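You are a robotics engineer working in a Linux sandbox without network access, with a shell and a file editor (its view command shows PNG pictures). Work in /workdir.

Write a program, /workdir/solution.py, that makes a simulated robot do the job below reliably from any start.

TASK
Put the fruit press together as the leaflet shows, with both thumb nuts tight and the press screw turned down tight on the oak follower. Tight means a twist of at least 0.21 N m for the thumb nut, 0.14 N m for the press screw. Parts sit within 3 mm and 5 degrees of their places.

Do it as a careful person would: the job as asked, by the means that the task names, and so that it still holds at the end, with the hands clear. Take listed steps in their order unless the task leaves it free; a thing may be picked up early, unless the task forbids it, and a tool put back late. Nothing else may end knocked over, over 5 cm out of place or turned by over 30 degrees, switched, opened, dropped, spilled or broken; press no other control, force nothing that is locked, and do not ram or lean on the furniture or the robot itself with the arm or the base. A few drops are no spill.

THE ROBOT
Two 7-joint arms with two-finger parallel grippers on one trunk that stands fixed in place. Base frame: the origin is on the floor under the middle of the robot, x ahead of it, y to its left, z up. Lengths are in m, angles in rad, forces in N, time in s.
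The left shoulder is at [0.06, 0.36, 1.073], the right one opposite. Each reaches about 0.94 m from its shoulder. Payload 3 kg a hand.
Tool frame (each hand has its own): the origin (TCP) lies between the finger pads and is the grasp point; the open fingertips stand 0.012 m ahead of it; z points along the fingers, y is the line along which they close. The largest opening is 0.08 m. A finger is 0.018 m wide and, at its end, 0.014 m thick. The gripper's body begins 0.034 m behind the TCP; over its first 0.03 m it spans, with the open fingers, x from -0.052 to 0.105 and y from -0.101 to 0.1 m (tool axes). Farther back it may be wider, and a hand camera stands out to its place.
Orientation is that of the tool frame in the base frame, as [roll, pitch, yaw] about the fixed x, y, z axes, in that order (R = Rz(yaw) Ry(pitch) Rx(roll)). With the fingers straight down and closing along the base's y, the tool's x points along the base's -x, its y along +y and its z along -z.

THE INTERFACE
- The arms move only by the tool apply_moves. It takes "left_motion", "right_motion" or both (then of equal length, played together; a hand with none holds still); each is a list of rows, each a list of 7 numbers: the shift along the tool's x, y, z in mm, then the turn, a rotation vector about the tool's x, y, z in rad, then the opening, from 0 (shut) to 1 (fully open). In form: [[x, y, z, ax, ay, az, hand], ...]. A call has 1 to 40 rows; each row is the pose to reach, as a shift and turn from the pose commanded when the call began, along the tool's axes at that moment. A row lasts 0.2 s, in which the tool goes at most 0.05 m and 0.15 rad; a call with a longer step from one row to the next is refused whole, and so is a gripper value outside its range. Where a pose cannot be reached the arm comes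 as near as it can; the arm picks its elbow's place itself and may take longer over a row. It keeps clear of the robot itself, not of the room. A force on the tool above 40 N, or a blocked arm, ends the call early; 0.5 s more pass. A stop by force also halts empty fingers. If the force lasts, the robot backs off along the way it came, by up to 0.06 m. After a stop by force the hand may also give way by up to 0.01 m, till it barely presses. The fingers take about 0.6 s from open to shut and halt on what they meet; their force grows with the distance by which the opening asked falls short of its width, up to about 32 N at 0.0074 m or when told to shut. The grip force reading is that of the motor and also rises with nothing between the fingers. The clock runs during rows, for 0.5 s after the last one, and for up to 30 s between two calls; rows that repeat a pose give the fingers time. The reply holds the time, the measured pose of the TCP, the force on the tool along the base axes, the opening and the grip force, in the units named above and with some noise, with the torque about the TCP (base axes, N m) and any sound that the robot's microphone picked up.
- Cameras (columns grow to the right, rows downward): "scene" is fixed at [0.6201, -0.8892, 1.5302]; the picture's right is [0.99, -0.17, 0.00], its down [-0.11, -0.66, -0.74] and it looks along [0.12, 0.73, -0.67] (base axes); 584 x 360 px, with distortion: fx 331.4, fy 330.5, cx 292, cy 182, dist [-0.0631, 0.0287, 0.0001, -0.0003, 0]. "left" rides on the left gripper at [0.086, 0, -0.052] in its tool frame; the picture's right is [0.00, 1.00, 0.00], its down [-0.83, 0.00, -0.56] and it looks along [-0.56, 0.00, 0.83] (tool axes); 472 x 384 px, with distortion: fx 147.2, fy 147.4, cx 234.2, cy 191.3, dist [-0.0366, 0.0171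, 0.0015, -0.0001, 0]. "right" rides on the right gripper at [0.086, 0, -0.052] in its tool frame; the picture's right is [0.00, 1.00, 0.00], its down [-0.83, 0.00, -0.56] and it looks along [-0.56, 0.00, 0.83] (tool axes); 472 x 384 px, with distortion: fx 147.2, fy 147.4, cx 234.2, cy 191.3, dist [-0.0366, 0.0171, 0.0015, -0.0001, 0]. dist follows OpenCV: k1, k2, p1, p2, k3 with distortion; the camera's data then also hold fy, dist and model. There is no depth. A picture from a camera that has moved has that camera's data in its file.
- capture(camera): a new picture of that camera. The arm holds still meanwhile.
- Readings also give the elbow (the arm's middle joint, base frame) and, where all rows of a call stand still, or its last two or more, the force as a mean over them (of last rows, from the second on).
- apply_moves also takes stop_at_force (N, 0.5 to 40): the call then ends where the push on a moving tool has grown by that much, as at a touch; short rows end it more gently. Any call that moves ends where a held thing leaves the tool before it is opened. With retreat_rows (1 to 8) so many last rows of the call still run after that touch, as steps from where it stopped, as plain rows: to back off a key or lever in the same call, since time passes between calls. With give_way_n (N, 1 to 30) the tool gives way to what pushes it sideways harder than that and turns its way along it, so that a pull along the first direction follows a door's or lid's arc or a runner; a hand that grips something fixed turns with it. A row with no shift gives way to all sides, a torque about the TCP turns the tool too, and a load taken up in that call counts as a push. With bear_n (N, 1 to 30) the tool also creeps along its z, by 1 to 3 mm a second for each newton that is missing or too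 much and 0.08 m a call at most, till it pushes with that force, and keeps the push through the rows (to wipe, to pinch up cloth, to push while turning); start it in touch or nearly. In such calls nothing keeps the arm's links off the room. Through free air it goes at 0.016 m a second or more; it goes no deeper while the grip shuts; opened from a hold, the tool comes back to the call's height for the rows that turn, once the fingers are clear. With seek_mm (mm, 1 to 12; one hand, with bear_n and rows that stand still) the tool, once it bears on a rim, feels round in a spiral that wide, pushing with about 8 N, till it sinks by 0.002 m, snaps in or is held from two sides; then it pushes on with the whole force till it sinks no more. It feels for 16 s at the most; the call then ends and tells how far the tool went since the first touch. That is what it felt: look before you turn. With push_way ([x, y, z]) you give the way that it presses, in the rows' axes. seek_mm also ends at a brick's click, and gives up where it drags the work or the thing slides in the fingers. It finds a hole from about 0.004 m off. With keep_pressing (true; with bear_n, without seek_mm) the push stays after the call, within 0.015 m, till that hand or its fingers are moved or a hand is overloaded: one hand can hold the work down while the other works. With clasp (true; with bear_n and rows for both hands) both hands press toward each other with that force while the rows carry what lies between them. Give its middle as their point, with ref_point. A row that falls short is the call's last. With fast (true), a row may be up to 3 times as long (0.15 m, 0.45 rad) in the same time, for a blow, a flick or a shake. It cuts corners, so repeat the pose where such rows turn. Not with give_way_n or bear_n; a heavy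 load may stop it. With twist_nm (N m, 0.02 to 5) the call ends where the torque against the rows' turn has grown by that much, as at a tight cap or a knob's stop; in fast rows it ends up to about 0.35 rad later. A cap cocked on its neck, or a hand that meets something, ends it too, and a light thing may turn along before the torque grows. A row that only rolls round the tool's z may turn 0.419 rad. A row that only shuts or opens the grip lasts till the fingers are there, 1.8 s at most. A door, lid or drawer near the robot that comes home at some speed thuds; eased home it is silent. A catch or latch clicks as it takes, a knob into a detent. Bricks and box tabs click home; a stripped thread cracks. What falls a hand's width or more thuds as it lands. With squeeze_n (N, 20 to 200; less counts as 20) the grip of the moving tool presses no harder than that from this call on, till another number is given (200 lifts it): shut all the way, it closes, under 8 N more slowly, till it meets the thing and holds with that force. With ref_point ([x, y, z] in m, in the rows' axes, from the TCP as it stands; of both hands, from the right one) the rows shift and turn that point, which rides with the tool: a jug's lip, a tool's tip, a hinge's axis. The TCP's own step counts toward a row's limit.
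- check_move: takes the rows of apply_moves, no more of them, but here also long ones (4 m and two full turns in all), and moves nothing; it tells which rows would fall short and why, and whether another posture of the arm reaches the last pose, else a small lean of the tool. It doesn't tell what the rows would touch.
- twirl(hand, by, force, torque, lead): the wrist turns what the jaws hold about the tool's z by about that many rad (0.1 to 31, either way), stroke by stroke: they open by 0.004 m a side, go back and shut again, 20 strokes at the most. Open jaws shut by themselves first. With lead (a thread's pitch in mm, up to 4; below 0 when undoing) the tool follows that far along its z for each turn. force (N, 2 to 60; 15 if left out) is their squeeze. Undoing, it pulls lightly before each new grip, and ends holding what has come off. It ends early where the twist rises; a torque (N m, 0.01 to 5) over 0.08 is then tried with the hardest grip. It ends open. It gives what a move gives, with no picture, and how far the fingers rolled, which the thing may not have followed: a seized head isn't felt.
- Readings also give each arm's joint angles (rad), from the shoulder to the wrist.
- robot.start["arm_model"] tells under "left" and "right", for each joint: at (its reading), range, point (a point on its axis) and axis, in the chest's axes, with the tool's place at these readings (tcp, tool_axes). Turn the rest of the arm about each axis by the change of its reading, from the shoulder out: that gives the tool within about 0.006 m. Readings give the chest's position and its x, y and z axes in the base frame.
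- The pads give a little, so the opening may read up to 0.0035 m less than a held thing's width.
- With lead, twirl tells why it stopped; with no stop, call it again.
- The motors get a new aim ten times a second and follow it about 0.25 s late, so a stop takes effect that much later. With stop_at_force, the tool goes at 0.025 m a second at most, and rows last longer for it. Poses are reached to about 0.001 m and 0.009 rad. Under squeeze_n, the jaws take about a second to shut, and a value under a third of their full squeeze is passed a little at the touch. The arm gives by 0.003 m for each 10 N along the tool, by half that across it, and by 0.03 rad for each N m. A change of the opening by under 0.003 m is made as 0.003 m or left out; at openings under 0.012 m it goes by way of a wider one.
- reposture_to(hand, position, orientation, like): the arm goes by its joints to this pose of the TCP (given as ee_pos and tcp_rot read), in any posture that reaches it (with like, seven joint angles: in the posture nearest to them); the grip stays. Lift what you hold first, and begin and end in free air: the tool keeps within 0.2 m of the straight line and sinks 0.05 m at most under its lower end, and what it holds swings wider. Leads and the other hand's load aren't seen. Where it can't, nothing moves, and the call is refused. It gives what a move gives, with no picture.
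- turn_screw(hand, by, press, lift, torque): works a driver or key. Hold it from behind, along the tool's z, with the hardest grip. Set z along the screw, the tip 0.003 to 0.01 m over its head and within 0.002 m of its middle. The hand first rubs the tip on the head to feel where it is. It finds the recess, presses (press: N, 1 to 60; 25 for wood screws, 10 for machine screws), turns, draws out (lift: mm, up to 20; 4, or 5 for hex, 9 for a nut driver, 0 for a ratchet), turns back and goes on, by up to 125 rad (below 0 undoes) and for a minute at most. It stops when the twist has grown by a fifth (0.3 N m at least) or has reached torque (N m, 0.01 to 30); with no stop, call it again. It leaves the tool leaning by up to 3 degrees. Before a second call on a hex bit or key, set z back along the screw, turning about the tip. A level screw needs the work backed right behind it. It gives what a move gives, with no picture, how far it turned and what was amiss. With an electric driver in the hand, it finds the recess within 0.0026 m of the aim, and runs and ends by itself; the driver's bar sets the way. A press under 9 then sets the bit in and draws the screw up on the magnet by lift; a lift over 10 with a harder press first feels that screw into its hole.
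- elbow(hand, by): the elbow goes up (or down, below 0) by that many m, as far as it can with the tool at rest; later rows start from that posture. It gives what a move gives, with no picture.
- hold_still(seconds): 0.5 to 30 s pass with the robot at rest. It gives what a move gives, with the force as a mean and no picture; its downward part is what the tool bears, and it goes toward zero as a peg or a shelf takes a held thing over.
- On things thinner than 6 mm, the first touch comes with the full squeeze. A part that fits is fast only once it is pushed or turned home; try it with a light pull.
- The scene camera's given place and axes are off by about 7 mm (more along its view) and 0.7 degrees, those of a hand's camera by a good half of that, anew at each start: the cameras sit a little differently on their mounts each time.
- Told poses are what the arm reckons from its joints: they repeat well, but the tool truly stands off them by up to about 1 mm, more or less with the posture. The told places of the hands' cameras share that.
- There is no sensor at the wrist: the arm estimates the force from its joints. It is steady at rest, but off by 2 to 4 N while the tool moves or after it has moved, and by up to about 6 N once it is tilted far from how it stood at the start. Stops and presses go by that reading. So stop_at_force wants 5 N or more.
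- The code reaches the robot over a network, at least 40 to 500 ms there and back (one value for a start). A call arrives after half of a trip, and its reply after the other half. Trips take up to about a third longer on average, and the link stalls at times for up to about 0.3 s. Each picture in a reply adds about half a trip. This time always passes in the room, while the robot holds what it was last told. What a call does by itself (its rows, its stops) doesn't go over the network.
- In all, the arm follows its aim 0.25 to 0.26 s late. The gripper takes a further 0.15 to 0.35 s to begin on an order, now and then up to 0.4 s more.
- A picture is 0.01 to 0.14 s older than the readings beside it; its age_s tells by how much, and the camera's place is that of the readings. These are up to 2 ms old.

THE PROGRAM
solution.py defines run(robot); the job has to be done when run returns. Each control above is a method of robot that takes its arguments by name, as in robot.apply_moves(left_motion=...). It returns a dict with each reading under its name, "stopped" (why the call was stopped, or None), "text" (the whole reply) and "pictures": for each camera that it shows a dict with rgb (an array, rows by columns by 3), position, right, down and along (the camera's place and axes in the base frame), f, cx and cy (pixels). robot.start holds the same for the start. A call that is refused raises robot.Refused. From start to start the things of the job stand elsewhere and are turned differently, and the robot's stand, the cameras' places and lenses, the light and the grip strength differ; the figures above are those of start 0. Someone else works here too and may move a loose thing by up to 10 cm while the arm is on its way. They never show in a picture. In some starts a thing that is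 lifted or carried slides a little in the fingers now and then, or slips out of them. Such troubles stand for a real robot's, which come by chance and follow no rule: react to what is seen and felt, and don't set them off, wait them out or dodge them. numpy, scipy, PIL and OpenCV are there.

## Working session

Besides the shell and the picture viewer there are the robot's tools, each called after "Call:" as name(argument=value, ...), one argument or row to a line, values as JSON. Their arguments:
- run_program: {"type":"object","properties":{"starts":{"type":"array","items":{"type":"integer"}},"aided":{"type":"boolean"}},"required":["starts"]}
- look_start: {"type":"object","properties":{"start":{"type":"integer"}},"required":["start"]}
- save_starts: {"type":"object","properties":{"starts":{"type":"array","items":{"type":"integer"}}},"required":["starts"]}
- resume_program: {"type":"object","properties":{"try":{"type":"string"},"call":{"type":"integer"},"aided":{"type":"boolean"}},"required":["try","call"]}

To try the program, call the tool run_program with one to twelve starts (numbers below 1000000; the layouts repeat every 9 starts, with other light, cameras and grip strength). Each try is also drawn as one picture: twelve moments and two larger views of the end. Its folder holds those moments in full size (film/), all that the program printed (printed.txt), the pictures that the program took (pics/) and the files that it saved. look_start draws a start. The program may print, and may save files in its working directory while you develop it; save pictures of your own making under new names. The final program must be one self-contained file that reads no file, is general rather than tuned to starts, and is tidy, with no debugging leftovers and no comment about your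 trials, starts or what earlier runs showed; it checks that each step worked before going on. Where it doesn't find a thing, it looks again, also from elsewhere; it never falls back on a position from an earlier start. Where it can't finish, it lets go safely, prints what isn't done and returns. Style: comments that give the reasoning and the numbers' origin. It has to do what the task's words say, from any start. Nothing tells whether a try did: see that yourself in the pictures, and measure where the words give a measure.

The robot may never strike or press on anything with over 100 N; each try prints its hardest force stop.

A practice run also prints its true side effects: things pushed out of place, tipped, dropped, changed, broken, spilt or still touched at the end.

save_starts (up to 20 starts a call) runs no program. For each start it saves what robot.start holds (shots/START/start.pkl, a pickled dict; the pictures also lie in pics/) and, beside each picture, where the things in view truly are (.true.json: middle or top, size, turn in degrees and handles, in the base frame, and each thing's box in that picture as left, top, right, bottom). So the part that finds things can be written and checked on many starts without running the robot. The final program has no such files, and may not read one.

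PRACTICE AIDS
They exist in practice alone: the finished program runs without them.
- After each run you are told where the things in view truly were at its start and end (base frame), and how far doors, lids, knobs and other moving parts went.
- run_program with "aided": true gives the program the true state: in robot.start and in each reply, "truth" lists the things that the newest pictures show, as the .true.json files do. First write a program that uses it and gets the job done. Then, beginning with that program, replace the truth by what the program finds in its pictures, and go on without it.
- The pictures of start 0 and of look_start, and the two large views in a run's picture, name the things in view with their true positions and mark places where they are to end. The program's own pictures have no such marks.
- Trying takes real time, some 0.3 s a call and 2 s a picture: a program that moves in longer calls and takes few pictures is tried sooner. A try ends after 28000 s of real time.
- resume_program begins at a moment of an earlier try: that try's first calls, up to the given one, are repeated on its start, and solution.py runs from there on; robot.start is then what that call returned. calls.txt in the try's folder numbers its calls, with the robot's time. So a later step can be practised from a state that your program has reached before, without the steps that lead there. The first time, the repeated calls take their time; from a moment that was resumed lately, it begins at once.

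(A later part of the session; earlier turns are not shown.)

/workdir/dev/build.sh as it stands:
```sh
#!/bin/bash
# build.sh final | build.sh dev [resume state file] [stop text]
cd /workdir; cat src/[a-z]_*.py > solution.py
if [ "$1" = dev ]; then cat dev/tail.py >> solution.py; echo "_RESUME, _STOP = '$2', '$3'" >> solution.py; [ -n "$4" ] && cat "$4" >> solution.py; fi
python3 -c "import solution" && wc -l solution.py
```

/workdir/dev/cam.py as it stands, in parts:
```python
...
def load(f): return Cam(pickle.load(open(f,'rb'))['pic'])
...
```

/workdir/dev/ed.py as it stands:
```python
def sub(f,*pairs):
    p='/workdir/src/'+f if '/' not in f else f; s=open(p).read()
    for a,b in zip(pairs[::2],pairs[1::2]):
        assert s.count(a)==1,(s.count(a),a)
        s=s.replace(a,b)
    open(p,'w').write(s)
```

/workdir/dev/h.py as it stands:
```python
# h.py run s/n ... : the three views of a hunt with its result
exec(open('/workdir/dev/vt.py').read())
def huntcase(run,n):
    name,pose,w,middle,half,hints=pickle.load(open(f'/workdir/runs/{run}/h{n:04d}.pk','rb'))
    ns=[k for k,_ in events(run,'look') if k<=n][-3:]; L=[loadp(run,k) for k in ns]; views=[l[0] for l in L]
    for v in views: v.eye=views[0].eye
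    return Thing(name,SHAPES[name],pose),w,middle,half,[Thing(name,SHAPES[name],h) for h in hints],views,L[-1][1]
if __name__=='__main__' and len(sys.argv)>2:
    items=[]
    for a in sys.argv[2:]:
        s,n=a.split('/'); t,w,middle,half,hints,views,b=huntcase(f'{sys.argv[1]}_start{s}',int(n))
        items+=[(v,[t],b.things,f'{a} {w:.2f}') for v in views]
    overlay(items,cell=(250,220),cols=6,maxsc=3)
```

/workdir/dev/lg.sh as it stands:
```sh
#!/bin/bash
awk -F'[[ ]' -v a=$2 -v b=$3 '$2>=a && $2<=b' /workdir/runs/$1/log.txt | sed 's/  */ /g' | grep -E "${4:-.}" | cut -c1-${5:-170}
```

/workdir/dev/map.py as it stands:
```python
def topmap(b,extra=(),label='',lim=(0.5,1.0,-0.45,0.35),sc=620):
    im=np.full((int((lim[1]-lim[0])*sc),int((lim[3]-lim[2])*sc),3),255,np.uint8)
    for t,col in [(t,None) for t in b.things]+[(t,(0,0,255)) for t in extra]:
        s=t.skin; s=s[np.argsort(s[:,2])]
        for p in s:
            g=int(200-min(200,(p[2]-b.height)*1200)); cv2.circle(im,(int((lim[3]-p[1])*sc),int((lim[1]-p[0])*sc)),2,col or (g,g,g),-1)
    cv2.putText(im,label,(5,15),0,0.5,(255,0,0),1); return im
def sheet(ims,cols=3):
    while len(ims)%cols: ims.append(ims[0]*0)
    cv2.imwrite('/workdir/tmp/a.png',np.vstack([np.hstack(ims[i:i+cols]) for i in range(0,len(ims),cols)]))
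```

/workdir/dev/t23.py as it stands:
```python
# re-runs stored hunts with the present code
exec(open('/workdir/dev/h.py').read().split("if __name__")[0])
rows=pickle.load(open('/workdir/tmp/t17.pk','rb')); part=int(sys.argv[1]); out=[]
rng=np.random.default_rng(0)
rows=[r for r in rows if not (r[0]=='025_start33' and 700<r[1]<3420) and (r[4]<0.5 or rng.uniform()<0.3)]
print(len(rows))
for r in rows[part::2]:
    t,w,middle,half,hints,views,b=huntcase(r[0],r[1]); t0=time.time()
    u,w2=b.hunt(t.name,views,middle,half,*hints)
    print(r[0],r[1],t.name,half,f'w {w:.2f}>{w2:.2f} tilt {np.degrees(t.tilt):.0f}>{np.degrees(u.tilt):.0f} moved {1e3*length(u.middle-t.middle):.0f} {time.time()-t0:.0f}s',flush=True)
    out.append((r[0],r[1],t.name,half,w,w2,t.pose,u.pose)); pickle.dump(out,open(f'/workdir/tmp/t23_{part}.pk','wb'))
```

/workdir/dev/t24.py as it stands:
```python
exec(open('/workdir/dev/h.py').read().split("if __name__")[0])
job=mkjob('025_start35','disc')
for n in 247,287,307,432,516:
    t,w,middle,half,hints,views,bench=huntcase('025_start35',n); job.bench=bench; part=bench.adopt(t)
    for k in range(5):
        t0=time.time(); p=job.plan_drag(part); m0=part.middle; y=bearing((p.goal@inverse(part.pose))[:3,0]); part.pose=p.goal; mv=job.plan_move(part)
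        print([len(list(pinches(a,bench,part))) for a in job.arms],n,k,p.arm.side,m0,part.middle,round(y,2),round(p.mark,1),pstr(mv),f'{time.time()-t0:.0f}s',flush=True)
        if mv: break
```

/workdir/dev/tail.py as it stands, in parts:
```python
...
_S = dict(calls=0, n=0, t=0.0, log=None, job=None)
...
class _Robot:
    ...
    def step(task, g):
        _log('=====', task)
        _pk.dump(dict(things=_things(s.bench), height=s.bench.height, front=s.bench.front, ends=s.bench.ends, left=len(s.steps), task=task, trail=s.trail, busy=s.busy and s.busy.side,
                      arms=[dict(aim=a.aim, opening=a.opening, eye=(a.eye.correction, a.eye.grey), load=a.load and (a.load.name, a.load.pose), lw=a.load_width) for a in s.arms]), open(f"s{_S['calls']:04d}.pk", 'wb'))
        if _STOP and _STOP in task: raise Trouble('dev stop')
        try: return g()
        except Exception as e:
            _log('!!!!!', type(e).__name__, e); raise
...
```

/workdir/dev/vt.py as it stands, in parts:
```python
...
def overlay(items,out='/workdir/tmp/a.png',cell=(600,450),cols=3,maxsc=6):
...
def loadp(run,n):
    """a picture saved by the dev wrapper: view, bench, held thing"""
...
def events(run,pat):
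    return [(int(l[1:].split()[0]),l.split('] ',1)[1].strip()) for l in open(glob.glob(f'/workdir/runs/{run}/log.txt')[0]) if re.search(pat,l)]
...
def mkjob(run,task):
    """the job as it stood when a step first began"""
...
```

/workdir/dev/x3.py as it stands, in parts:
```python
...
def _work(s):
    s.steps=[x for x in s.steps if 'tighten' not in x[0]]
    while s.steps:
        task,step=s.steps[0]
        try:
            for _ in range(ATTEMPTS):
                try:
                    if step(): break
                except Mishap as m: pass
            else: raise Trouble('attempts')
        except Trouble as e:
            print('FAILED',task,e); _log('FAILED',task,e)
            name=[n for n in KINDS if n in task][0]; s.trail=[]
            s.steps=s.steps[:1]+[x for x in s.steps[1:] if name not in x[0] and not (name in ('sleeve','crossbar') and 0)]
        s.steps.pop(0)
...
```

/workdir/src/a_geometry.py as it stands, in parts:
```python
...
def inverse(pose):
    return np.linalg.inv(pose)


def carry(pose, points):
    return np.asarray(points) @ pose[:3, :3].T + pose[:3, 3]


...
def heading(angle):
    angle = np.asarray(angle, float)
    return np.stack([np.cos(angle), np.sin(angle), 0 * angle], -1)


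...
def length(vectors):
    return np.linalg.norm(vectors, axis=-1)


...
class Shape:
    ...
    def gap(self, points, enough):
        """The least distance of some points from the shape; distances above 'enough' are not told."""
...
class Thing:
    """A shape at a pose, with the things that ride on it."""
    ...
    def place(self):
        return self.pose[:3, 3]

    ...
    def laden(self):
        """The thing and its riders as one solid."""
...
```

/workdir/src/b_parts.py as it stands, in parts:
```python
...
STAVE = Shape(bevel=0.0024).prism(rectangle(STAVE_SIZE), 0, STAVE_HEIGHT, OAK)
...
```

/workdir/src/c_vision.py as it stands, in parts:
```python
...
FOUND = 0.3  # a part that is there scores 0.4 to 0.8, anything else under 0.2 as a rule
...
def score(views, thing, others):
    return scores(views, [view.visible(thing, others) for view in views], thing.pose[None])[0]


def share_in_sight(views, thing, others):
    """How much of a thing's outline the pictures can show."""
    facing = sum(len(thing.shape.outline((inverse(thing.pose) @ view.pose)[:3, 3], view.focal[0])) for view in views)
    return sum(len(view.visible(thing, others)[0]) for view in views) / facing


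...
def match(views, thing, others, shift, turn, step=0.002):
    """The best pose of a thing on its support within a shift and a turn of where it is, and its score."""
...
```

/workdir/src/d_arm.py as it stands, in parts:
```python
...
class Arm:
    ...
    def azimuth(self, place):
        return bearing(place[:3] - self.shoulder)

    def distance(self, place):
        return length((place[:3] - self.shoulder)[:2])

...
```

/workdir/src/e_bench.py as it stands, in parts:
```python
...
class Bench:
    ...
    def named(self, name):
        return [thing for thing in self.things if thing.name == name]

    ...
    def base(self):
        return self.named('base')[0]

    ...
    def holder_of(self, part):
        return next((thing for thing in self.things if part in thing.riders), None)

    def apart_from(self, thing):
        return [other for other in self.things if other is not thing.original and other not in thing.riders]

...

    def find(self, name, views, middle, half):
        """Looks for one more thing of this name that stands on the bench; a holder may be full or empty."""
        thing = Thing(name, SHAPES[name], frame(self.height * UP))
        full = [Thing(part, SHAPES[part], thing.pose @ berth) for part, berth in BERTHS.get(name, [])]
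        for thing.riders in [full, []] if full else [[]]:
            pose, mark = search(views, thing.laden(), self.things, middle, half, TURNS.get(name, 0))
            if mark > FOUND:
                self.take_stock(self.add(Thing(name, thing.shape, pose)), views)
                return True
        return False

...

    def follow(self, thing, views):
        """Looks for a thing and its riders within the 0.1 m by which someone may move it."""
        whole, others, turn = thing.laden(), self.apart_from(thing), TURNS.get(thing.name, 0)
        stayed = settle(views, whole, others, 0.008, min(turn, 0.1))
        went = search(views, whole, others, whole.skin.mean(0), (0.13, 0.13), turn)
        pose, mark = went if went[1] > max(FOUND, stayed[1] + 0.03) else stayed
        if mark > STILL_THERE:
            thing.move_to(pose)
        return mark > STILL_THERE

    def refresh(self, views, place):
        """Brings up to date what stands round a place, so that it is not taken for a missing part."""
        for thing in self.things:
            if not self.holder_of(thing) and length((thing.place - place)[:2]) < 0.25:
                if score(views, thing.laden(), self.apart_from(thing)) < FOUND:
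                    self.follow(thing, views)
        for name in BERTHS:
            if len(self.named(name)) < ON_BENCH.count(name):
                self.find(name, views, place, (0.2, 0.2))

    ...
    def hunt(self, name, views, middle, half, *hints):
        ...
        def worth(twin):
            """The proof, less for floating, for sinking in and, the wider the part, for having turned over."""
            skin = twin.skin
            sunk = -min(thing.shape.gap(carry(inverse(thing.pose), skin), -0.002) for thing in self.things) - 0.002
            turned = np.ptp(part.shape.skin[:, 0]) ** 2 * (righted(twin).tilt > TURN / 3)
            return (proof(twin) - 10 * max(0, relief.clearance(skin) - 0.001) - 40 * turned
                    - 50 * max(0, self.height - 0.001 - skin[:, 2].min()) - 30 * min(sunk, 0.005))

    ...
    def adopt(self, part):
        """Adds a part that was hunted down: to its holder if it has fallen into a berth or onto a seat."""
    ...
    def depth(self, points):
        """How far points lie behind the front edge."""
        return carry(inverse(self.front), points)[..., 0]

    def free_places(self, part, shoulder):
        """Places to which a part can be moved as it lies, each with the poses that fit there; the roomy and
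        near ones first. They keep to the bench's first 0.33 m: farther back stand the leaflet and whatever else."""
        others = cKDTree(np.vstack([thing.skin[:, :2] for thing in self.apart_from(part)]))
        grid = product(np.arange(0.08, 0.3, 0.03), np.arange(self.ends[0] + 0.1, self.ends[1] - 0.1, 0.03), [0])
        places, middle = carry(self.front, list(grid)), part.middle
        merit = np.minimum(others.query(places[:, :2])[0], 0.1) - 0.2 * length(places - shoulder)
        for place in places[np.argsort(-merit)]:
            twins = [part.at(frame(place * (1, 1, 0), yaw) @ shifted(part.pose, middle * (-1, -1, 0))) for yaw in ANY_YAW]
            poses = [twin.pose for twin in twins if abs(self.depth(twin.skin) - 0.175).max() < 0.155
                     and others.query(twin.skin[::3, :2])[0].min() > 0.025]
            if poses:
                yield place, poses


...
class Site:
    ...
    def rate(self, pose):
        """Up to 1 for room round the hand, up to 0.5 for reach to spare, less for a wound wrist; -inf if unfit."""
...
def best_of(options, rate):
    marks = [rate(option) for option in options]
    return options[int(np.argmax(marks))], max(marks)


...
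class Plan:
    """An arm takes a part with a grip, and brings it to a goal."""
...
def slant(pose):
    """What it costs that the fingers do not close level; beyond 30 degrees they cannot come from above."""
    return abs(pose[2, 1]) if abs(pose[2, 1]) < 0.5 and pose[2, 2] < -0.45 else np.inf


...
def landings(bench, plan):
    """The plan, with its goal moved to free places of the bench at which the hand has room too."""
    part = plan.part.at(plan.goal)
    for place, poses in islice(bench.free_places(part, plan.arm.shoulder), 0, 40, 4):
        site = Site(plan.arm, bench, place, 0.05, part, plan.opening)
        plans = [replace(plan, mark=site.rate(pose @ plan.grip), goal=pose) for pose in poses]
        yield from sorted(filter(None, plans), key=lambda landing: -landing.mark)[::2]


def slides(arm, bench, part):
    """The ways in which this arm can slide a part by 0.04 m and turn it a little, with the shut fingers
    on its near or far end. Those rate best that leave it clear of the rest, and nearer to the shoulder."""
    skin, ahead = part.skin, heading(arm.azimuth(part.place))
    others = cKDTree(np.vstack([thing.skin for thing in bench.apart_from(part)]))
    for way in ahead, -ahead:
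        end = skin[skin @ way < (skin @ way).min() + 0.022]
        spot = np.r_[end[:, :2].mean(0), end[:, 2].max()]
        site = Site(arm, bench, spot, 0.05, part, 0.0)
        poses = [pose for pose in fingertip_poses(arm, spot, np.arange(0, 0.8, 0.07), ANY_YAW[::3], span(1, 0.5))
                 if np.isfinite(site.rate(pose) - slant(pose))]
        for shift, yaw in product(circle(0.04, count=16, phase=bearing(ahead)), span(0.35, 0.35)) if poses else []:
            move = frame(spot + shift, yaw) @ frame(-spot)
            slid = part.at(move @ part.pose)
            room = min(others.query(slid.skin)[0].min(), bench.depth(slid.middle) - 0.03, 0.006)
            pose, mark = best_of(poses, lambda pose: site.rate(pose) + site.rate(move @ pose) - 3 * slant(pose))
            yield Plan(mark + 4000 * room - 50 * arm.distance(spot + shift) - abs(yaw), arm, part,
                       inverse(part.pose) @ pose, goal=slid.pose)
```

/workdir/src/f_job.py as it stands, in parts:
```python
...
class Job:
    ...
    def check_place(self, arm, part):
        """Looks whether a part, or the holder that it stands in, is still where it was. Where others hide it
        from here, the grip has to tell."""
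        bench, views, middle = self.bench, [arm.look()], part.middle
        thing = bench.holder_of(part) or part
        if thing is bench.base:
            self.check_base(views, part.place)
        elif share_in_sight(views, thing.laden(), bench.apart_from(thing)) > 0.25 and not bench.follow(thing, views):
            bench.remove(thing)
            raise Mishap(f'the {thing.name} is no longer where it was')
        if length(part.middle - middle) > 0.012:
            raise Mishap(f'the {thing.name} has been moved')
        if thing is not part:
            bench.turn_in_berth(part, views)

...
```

```bash
cd /workdir; export OMP_NUM_THREADS=1; cat > dev/t26.py <<'E'
exec(open('/workdir/dev/h.py').read().split("if __name__")[0]); exec(open('/workdir/dev/map.py').read())
job=mkjob('025_start35','disc')
t,w,middle,half,hints,views,bench=huntcase('025_start35',247); job.bench=bench; part=bench.adopt(t)
part.pose=pickle.load(open('/workdir/tmp/p35.pk','rb')); arm=job.arms[1]; print(bench.ends)
F=list(bench.free_places(part,arm.shoulder)); print(len(F),[(k,p[:2].round(2).tolist(),len(q)) for k,(p,q) in enumerate(F) if arm.distance(p)<0.9][:60])
sheet([topmap(bench,[part],'',(0.45,1.05,-0.7,0.9),600)],1)
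for r in sorted(glob.glob('/workdir/runs/02[45]_start*')):
    j=mkjob(os.path.basename(r),'disc'); b=j.bench; st=Thing('stave',STAVE,part.pose); print(r[-7:],b.ends,b.base.place[1].round(2),[sum(a.distance(p)<0.8 for p,q in b.free_places(st,a.shoulder)) for a in j.arms])
E
timeout 570 python3 dev/t26.py
```

```text
[-0.5356  0.7644]
52 [(1, [0.75, -0.41], 10), (7, [0.78, -0.41], 6), (8, [0.95, -0.37], 8), (10, [0.84, 0.06], 16), (13, [0.85, 0.03], 12), (14, [0.85, 0.0], 13), (17, [0.84, 0.09], 11), (18, [0.83, -0.03], 5), (19, [0.86, -0.03], 6), (22, [0.92, -0.38], 8)]
start24 [-0.7298  0.5702] -0.07 [np.int64(6), np.int64(34)]
start25 [-0.6653  0.6347] -0.02 [np.int64(13), np.int64(13)]
start26 [-0.5325  0.7675] 0.11 [np.int64(29), np.int64(2)]
start27 [-0.7  0.6] -0.03 [np.int64(9), np.int64(19)]
start28 [-0.5311  0.7439] 0.11 [np.int64(17), np.int64(5)]
start29 [-0.6367  0.6633] 0.01 [np.int64(12), np.int64(13)]
start30 [-0.7838  0.5162] -0.11 [np.int64(12), np.int64(41)]
start31 [-0.6358  0.6642] 0.01 [np.int64(11), np.int64(17)]
start32 [-0.7207  0.5793] -0.07 [np.int64(10), np.int64(27)]
start33 [-0.7372  0.5628] -0.07 [np.int64(5), np.int64(35)]
start34 [-0.6696  0.6304] -0.02 [np.int64(9), np.int64(15)]
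start35 [-0.5356  0.7644] 0.11 [np.int64(30), np.int64(2)]
start36 [-0.6937  0.6063] -0.03 [np.int64(10), np.int64(20)]
start37 [-0.5304  0.7696] 0.11 [np.int64(21), np.int64(4)]
start38 [-0.6221  0.6779] 0.01 [np.int64(15), np.int64(10)]
start39 [-0.7829  0.5171] -0.11 [np.int64(13), np.int64(41)]
start40 [-0.6292  0.6708] 0.01 [np.int64(12), np.int64(15)]
start41 [-0.7264  0.5736] -0.07 [np.int64(7), np.int64(29)]
```

View /workdir/tmp/a.png

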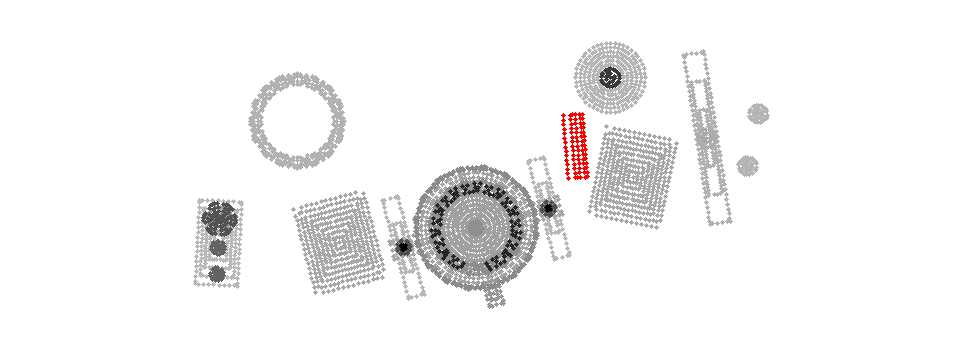

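```bash
cd /workdir; export OMP_NUM_THREADS=1; cat > tmp/e.py <<'E'
exec(open('/workdir/dev/ed.py').read())
sub('e_bench.py','''np.arange(self.ends[0] + 0.1, self.ends[1] - 0.1, 0.03), [0])
        places, middle = carry(self.front, list(grid)), part.middle
''','''np.arange(self.ends[0] + 0.06, self.ends[1] - 0.06, 0.03), [0])
        places, middle, told = carry(self.front, list(grid)), part.middle, []
''','''        for place in places[np.argsort(-merit)]:
            twins =''','''        for place in places[np.argsort(-merit)]:
            if any(length(place - other) < 0.05 for other in told):
                continue
            twins =''','''            if poses:
                yield place, poses''','''            if poses:
                told.append(place)
                yield place, poses''',
'''in islice(bench.free_places(part, plan.arm.shoulder), 0, 40, 4):''','''in bench.free_places(part, plan.arm.shoulder):''',
'''key=lambda landing: -landing.mark)[::2]''','''key=lambda landing: -landing.mark)[:9:2]''')
E
python3 tmp/e.py;  timeout 570 python3 dev/t24.py; wc -l tmp/t23_*.txt
```

```text
[0, 7] 247 0 right [ 0.7666 -0.0727  0.7463] [ 0.8063 -0.0588  0.7463] 0.35 -12.4 r w0.032 y0.1>0.6 l0.27>0.27 t90>90 m1.5 41s
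[0, 5] 287 0 right [ 0.7416 -0.068   0.7463] [ 0.7011 -0.0998  0.7463] -0.35 -28.0 r w0.032 y2.5>0.7 l0.27>0.27 t90>90 m1.5 81s
[0, 6] 307 0 right [ 0.7807 -0.0749  0.7463] [ 0.8208 -0.0614  0.7463] 0.35 -13.4 r w0.032 y0.1>1.9 l0.47>1.10 t90>0 m1.2 44s
[0, 5] 432 0 right [ 0.809  -0.0584  0.7463] [ 0.8434 -0.0574  0.7463] 0.35 -14.7 r w0.032 y3.4>0.8 l0.53>0.43 t90>96 m1.5 34s
[0, 0] 516 0 right [ 0.8547 -0.0345  0.7463] [ 0.8245 -0.0791  0.7463] -0.35 -15.3 NONE 13s
[0, 2] 516 1 right [ 0.8245 -0.0791  0.7463] [ 0.7945 -0.066   0.7463] 0.35 -16.6 r w0.032 y-0.1>0.7 l0.43>0.43 t90>90 m1.5 49s
  86 tmp/t23_0.txt
  70 tmp/t23_1.txt
 156 total
```

```bash
cd /workdir; export OMP_NUM_THREADS=1; cat > tmp/e.py <<'E'
exec(open('/workdir/dev/ed.py').read())
sub('e_bench.py','''    def find(self, name, views, middle, half):''','''    def gap_round(self, part, enough):
        """How near a part comes to the other things; below 0 it is sunk in one."""
        return min(thing.shape.gap(carry(inverse(thing.pose), part.skin), enough) for thing in self.apart_from(part))

    def find(self, name, views, middle, half):''',
'''            skin = twin.skin
            sunk = -min(thing.shape.gap(carry(inverse(thing.pose), skin), -0.002) for thing in self.things) - 0.002
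''','''            skin, sunk = twin.skin, -self.gap_round(twin, -0.002) - 0.002
''','''    skin, ahead = part.skin, heading(arm.azimuth(part.place))
    others = cKDTree(np.vstack([thing.skin for thing in bench.apart_from(part)]))
''','''    skin, ahead, least = part.skin, heading(arm.azimuth(part.place)), bench.gap_round(part, 0) - 0.001
''','''            room = min(others.query(slid.skin)[0].min(), bench.depth(slid.middle) - 0.03, 0.006)
            pose, mark = best_of(poses, lambda pose: site.rate(pose) + site.rate(move @ pose) - 3 * slant(pose))
            yield Plan(mark + 4000 * room - 50 * arm.distance(spot + shift) - abs(yaw), arm, part,
                       inverse(part.pose) @ pose, goal=slid.pose)
''','''            room = bench.gap_round(slid, 0.005)
            if room > least and bench.depth(slid.middle) > 0.03:
                pose, mark = best_of(poses, lambda pose: site.rate(pose) + site.rate(move @ pose) - 3 * slant(pose))
                yield Plan(mark + 500 * room - 50 * arm.distance(spot + shift) - abs(yaw), arm, part,
                           inverse(part.pose) @ pose, goal=slid.pose)
''')
E
python3 tmp/e.py; sed -i 's/247,287,307,432,516/267,287/' dev/t24.py; timeout 570 python3 dev/t24.py; wc -l tmp/t23_*.txt
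```

```text
[0, 4] 267 0 right [ 0.7502 -0.0693  0.7463] [ 0.7901 -0.0549  0.7463] 0.35 -33.8 r w0.032 y3.2>0.6 l0.27>0.27 t90>90 m1.5 25s
[0, 0] 287 0 right [ 0.7416 -0.068   0.7463] [ 0.7815 -0.0655  0.7463] 0.0 -32.8 NONE 38s
[0, 7] 287 1 right [ 0.7815 -0.0655  0.7463] [ 0.8189 -0.0635  0.7463] 0.35 -33.8 r w0.032 y0.1>1.9 l0.33>1.24 t90>180 m1.4 15s
   95 tmp/t23_0.txt
   76 tmp/t23_1.txt
  171 total
```

```bash
cd /workdir; dev/lg.sh 025_start41 590 830 'hunt press screw 0.02|!!!|FAIL|take|DROP|setd|drag|inhand|lower' | head -50; dev/lg.sh 025_start41 615 650 'felt' | head -5
```

```text
[592 1375] take press screw left [ 0.787 0.342 0.834 -0.613 0.061 -0.043] tilt 0 width 0.0505
[600 1390] DROPPED press screw 5 [0.7876 0.3418 1.0066]
[600 1390] !!!!! Mishap x
[613 1430] hunt press screw 0.02 [0.7924 0.3407 0.7897] tilt 4 worth 0.46
[613 1430] take press screw left [ 0.792 0.338 0.833 -0.596 0. -0.006] tilt 4 width 0.0505
[618 1454] lower press screw [0. 0. 0.1655] [ 0.683 -0.068 0.999 -1.33 0.018 -0.073]
[620 1459] inhand press screw [ 0.7 -0.2 -0.2] [-1. 0. 0.] 0.52
[735 1625] !!!!! Mishap the press screw does not go in
[735 1625] setdown press screw [0.7959 0.3386 0.7408] tilt 4 [ 0.802 0.336 0.833 -0.486 0.001 -0.007]
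[737 1630] inhand press screw [-0.6 0. -9. ] [ 0. -0. -0.] 0.39
[754 1671] hunt press screw 0.02 [0.9209 0.311 0.7575] tilt 77 worth 0.32
[754 1671] take press screw left [ 0.88 0.325 0.772 -0.32 0.333 -0.11 ] tilt 77 width 0.0505
[759 1694] setdown press screw [0.7144 0.4261 0.7469] tilt 77 [ 0.639 0.476 0.772 -0.582 0.293 -0.193]
[761 1698] inhand press screw [ 0.5 0.3 -0.6] [-0. 0. 0.] 0.36
[785 1764] hunt press screw 0.02 [1.0761 0.2855 0.79 ] tilt 0 worth 0.14
[821 1894] !!!!! Trouble no press screw is to be seen
[821 1894] FAILED put in press screw 1 of 1 no press screw is to be seen
[622 1463] felt press screw True [ 0.5 -0.9 32.5] [-4. -7. -2.]
[626 1467] felt press screw True [ 0.2 0.1 32.5] [ 1. 0. -2.]
[629 1472] felt press screw True [-0.2 -1.2 32.4] [-1. 4. 4.]
[632 1476] felt press screw True [ 0.2 -0.4 32.4] [-1. 4. 4.]
[635 1480] felt press screw True [ 1.3 0.2 32.4] [ 1. -8. -6.]
```

```bash
cd /workdir; export OMP_NUM_THREADS=1; cat > dev/t27.py <<'E'
exec(open('/workdir/dev/h.py').read().split("if __name__")[0])
t,w,middle,half,hints,views,b=huntcase('025_start41',613); print(t.pose[:3,2])
items=[(v,[t],b.things,'') for v in views]
for n in [k for k,_ in events('025_start41','look') if k in (615,620,624,737)]:
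    v,b,h=loadp('025_start41',n); items.append((v,[h or b.named('press screw')[0]],b.things,str(n)))
overlay(items,cell=(375,400),cols=4)
E
python3 dev/t27.py; dev/lg.sh 025_start41 613 622
```

```text
[ 0.0615 -0.0362  0.9974]
[613 1430] look l drift [-0.6 -0.2 -0.8 -4.1 -0.1 4.1]
[613 1430] hunt press screw 0.02 [0.7924 0.3407 0.7897] tilt 4 worth 0.46
[613 1430] take press screw left [ 0.792 0.338 0.833 -0.596 0. -0.006] tilt 4 width 0.0505
[614 1449] apply l 16 [0.7915, 0.3383, 0.8764] [-0.4, -0.4, 0.5] 0.068 0.0 
[615 1449] look l drift [-0.8 0. -1.1 -2.3 -2.5 2.9]
[615 1449] settle stand [ 9.2 -0.2 0. ] [ 0. 0. -47.] 0.51
[615 1449] search stand [0.7508 0.3446 0.741 ] -0.07 up [0. 0. 1.] score 0.52
[616 1450] apply l 2 [0.8015, 0.3359, 0.8575] [0.7, -0.1, 0.3] 0.068 0.0 
[617 1452] apply l 5 F [0.8017, 0.3363, 0.8334] [0.1, 0.2, 1.6] 0.068 0.0 
[618 1454] apply l 1 [0.8018, 0.3364, 0.8334] [0.0, 0.1, 1.2] 0.0515 26.6 
[618 1454] lower press screw [0. 0. 0.1655] [ 0.683 -0.068 0.999 -1.33 0.018 -0.073]
[619 1459] apply l 22 [0.6818, -0.0688, 1.0469] [1.7, -0.2, -1.1] 0.0508 23.8 
[619 1459] adopt [-1.4 -0.6 -3.2 -1.4 -3.6 -0.9]
[620 1459] look l drift [0. 0. 0. 0. 0. 0.]
[620 1459] inhand press screw [ 0.7 -0.2 -0.2] [-1. 0. 0.] 0.52
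[620 1459] base [-1.2 -1.5 0. ] [0. 0. 1.] 0.37
[621 1460] apply l 2 [0.6813, -0.0698, 1.0389] [-0.2, 0.4, -0.9] 0.0508 24.2 
[622 1463] apply l 16 F [0.6821, -0.07, 1.0319] [0.3, -0.4, 0.0] 0.0508 23.9 stopped in row 9 (left hand): the force on the tool changed 
[622 1463] felt press screw True [ 0.5 -0.9 32.5] [-4. -7. -2.]
```

View /workdir/tmp/a.png

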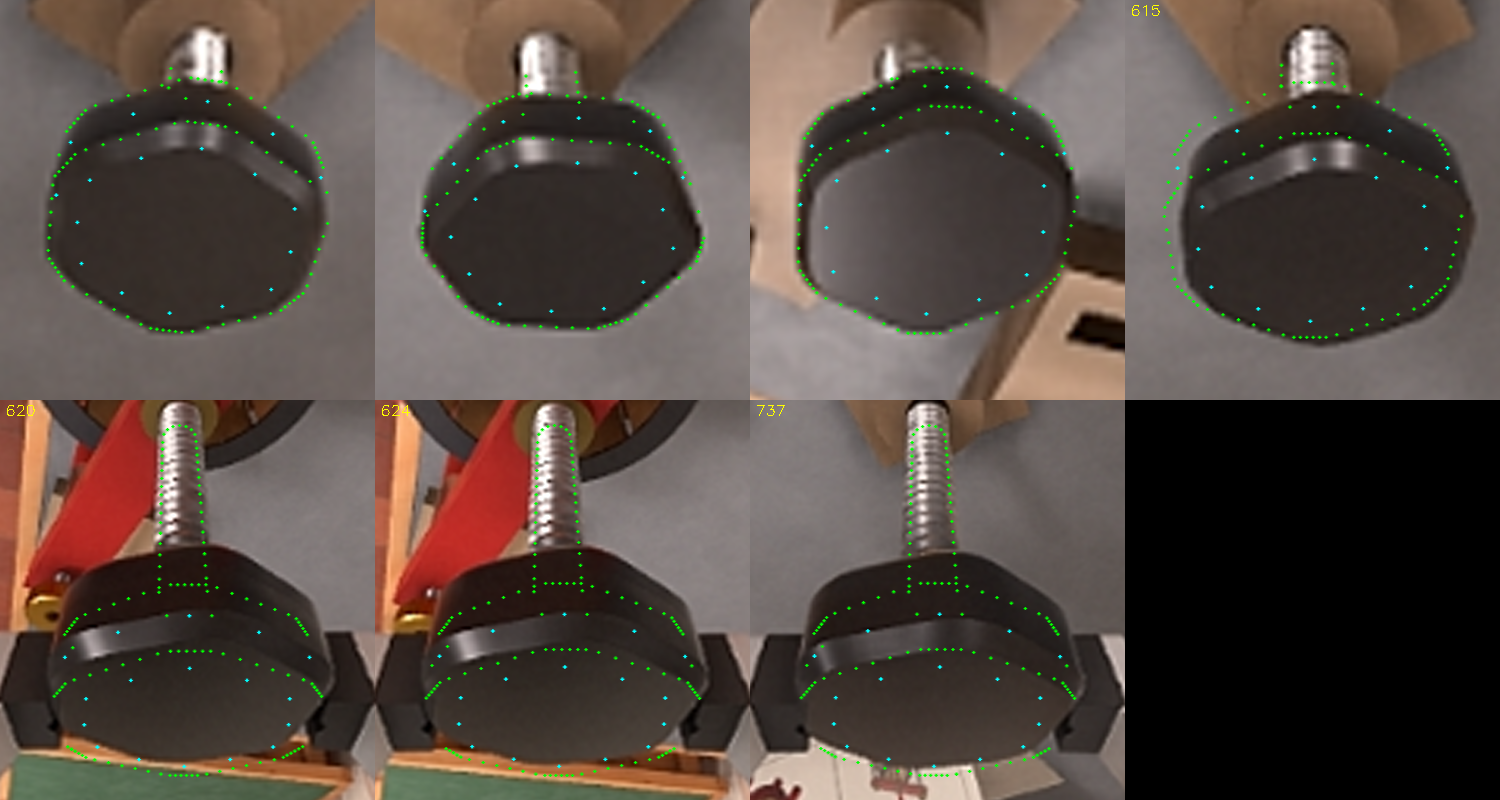

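```bash
cd /workdir; export OMP_NUM_THREADS=1; cat > tmp/e.py <<'E'
exec(open('/workdir/dev/ed.py').read())
sub('e_bench.py','''            if not self.holder_of(thing) and length((thing.place - place)[:2]) < 0.25:
                if score(views, thing.laden(), self.apart_from(thing)) < FOUND:
                    self.follow(thing, views)
''','''            if not self.holder_of(thing) and length((thing.place - place)[:2]) < 0.25 and self.in_sight(thing, views):
                self.follow(thing, views)
''','''    def follow(self, thing, views):''','''    def in_sight(self, thing, views):
        return share_in_sight(views, thing.laden(), self.apart_from(thing)) > 0.25

    def follow(self, thing, views):''')
sub('f_job.py','share_in_sight(views, thing.laden(), bench.apart_from(thing)) > 0.25 and','bench.in_sight(thing, views) and')
E
python3 tmp/e.py; cat > dev/t28.py <<'E'
# share in sight at the pre-grasp looks
exec(open('/workdir/dev/vt.py').read())
import collections; S=collections.defaultdict(list)
for r in sorted(glob.glob('/workdir/runs/02[45]_start*')):
    run=os.path.basename(r); ev=events(run,r'\] take|\] look')
    for (n,l),(m,k) in zip(ev,ev[1:]):
        if l.startswith('take') and k.startswith('look') and m<700:
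            name=re.match(r'take ([a-z ]+?) (left|right)',l).group(1); at=np.array(l.split('[')[1].split(']')[0].split(),float)[:3]
            v,b,_=loadp(run,m)
            if not b.named(name): continue
            p=min(b.named(name),key=lambda t:length(t.skin-at).min()); t=b.holder_of(p) or p
            S[t.name].append((round(share_in_sight([v],t.laden(),b.apart_from(t)),2),run[-2:],m))
for k,v in S.items(): print(k,len(v),sorted(v)[:5])
E
python3 dev/t28.py; wc -l tmp/t23_*.txt
```

```text
drain disc 22 [(0.82, '25', 40), (0.82, '27', 40), (0.82, '33', 63), (0.82, '36', 40), (0.82, '39', 62)]
rack 219 [(0.49, '37', 74), (0.5, '26', 138), (0.52, '35', 156), (0.57, '31', 198), (0.57, '35', 169)]
hoop 23 [(0.65, '41', 413), (0.78, '27', 212), (0.78, '35', 526), (0.79, '26', 215), (0.79, '29', 225)]
follower 23 [(0.7, '35', 567), (0.85, '26', 233), (0.91, '28', 249), (0.92, '37', 536), (0.95, '24', 235)]
stand 55 [(0.52, '29', 255), (0.52, '35', 578), (0.53, '26', 244), (0.54, '35', 598), (0.54, '38', 436)]
crossbar 21 [(0.71, '38', 603), (0.72, '24', 294), (0.75, '36', 582), (0.75, '38', 691), (0.76, '28', 282)]
thumb nut 41 [(0.61, '28', 332), (0.61, '36', 643), (0.62, '30', 339), (0.62, '41', 527), (0.63, '36', 593)]
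stave 48 [(0.0, '33', 396), (0.0, '33', 414), (0.0, '33', 432), (0.0, '33', 450), (0.0, '33', 468)]
press screw 1 [(0.91, '34', 693)]
sleeve 3 [(0.37, '39', 502), (0.64, '39', 413), (0.93, '39', 444)]
  101 tmp/t23_0.txt
   84 tmp/t23_1.txt
  185 total
```

```bash
cd /workdir; for i in $(seq 56); do pgrep -f t23.py >/dev/null || break; sleep 10; done; wc -l tmp/t23_*.txt
```

```text
  151 tmp/t23_0.txt
  145 tmp/t23_1.txt
  296 total
```

```bash
cd /workdir; for i in $(seq 56); do [ $(cat tmp/t23_*.txt | wc -l) -ge 302 ] && break; sleep 10; done; cat tmp/t23_*.txt | awk '{for(i=1;i<=NF;i++) if($i=="w"){split($(i+1),a,">"); h=$(i-1); m=$(i+5)}; if ((h==0.02 && ((a[1]<0.33 && a[2]>0.25) || (a[1]>0.3 && (a[2]<0.45 || m>3)))) || (h==0.2 && ((a[1]<0.18 && a[2]>0.3) || (a[1]>0.35 && (a[2]<0.3|| m>20))))) print}' | sort; tail -qn1 tmp/t23_*.txt
```

```text
024_start31 386 stave 0.2 w 0.39>0.19 tilt 176>90 moved 44 20s
025_start33 284 stave 0.02 w 0.18>0.28 tilt 91>91 moved 0 11s
025_start33 298 stave 0.02 w 0.18>0.28 tilt 169>169 moved 0 11s
025_start34 124 stave 0.02 w 0.35>0.44 tilt 173>173 moved 0 21s
025_start34 435 sleeve 0.2 w 0.05>0.45 tilt 90>158 moved 93 10s
025_start34 527 sleeve 0.2 w 0.55>0.70 tilt 0>180 moved 44 11s
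025_start37 1008 sleeve 0.02 w 0.25>0.35 tilt 90>90 moved 0 9s
025_start37 573 sleeve 0.2 w 0.37>0.22 tilt 90>90 moved 118 14s
025_start37 811 sleeve 0.02 w 0.27>0.27 tilt 8>8 moved 0 8s
025_start37 965 sleeve 0.02 w 0.24>0.34 tilt 90>90 moved 0 12s
025_start38 454 sleeve 0.2 w 0.37>0.16 tilt 92>0 moved 224 7s
025_start39 498 sleeve 0.02 w 0.31>0.22 tilt 2>0 moved 51 8s
025_start39 599 crossbar 0.2 w 0.13>0.33 tilt 27>6 moved 107 16s
025_start39 904 thumb nut 0.2 w 0.47>0.52 tilt 180>90 moved 85 6s
025_start39 911 thumb nut 0.02 w 0.37>0.21 tilt 179>90 moved 3 8s
025_start41 754 press screw 0.02 w 0.32>0.42 tilt 77>77 moved 0 11s
025_start41 814 press screw 0.2 w 0.07>-0.02 tilt 77>77 moved 0 11s
025_start41 821 press screw 0.2 w 0.14>0.10 tilt 77>0 moved 51 9s
```

```bash
cd /workdir; export OMP_NUM_THREADS=1; cat > dev/t29.py <<'E'
exec(open('/workdir/dev/h.py').read().split("if __name__")[0])
R=sum((pickle.load(open(f'/workdir/tmp/t23_{k}.pk','rb')) for k in (0,1)),[]); items=[]
for a in sys.argv[1:]:
    s,n=a.split('/'); r=[r for r in R if r[0].endswith(s) and r[1]==int(n)][0]; t,w,middle,half,hints,views,b=huntcase(r[0],r[1]); t.pose=r[7]
    items+=[(v,[t],b.things,f'{a} {r[5]:.2f}') for v in views]
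overlay(items,cell=(250,220),cols=6,maxsc=3)
E
python3 dev/t29.py 33/284 33/298 34/435 37/573 39/904 39/498
```

```text
(no output)
```

View /workdir/tmp/a.png

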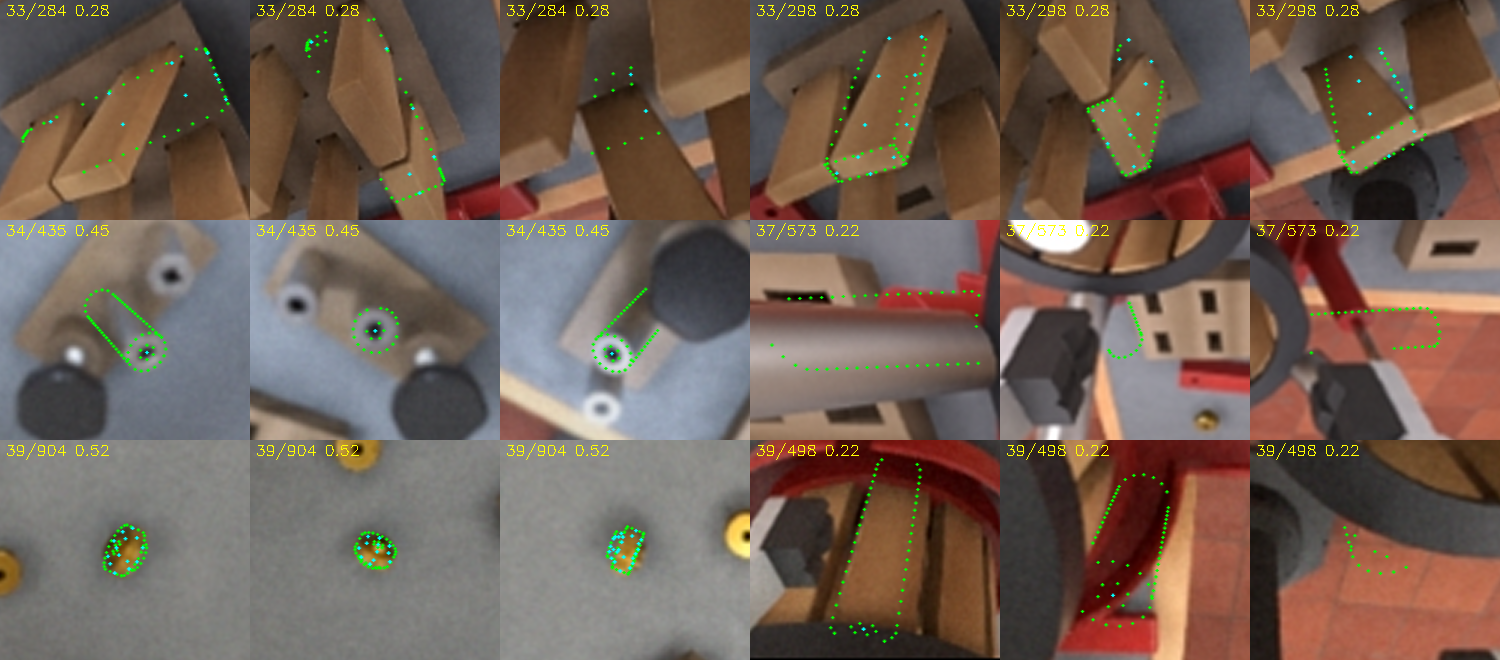

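```bash
cd /workdir; python3 - <<'E'
exec(open('/workdir/dev/ed.py').read())
sub('/workdir/dev/x3.py',"    s.steps=[x for x in s.steps if 'tighten' not in x[0]]\n","","                try:\n                    if step()","                if _S['calls']>1300: print('CAPPED',task); return\n                try:\n                    if step()")
E
dev/build.sh dev "" "" dev/x3.py
```

```text
2066 solution.py
```

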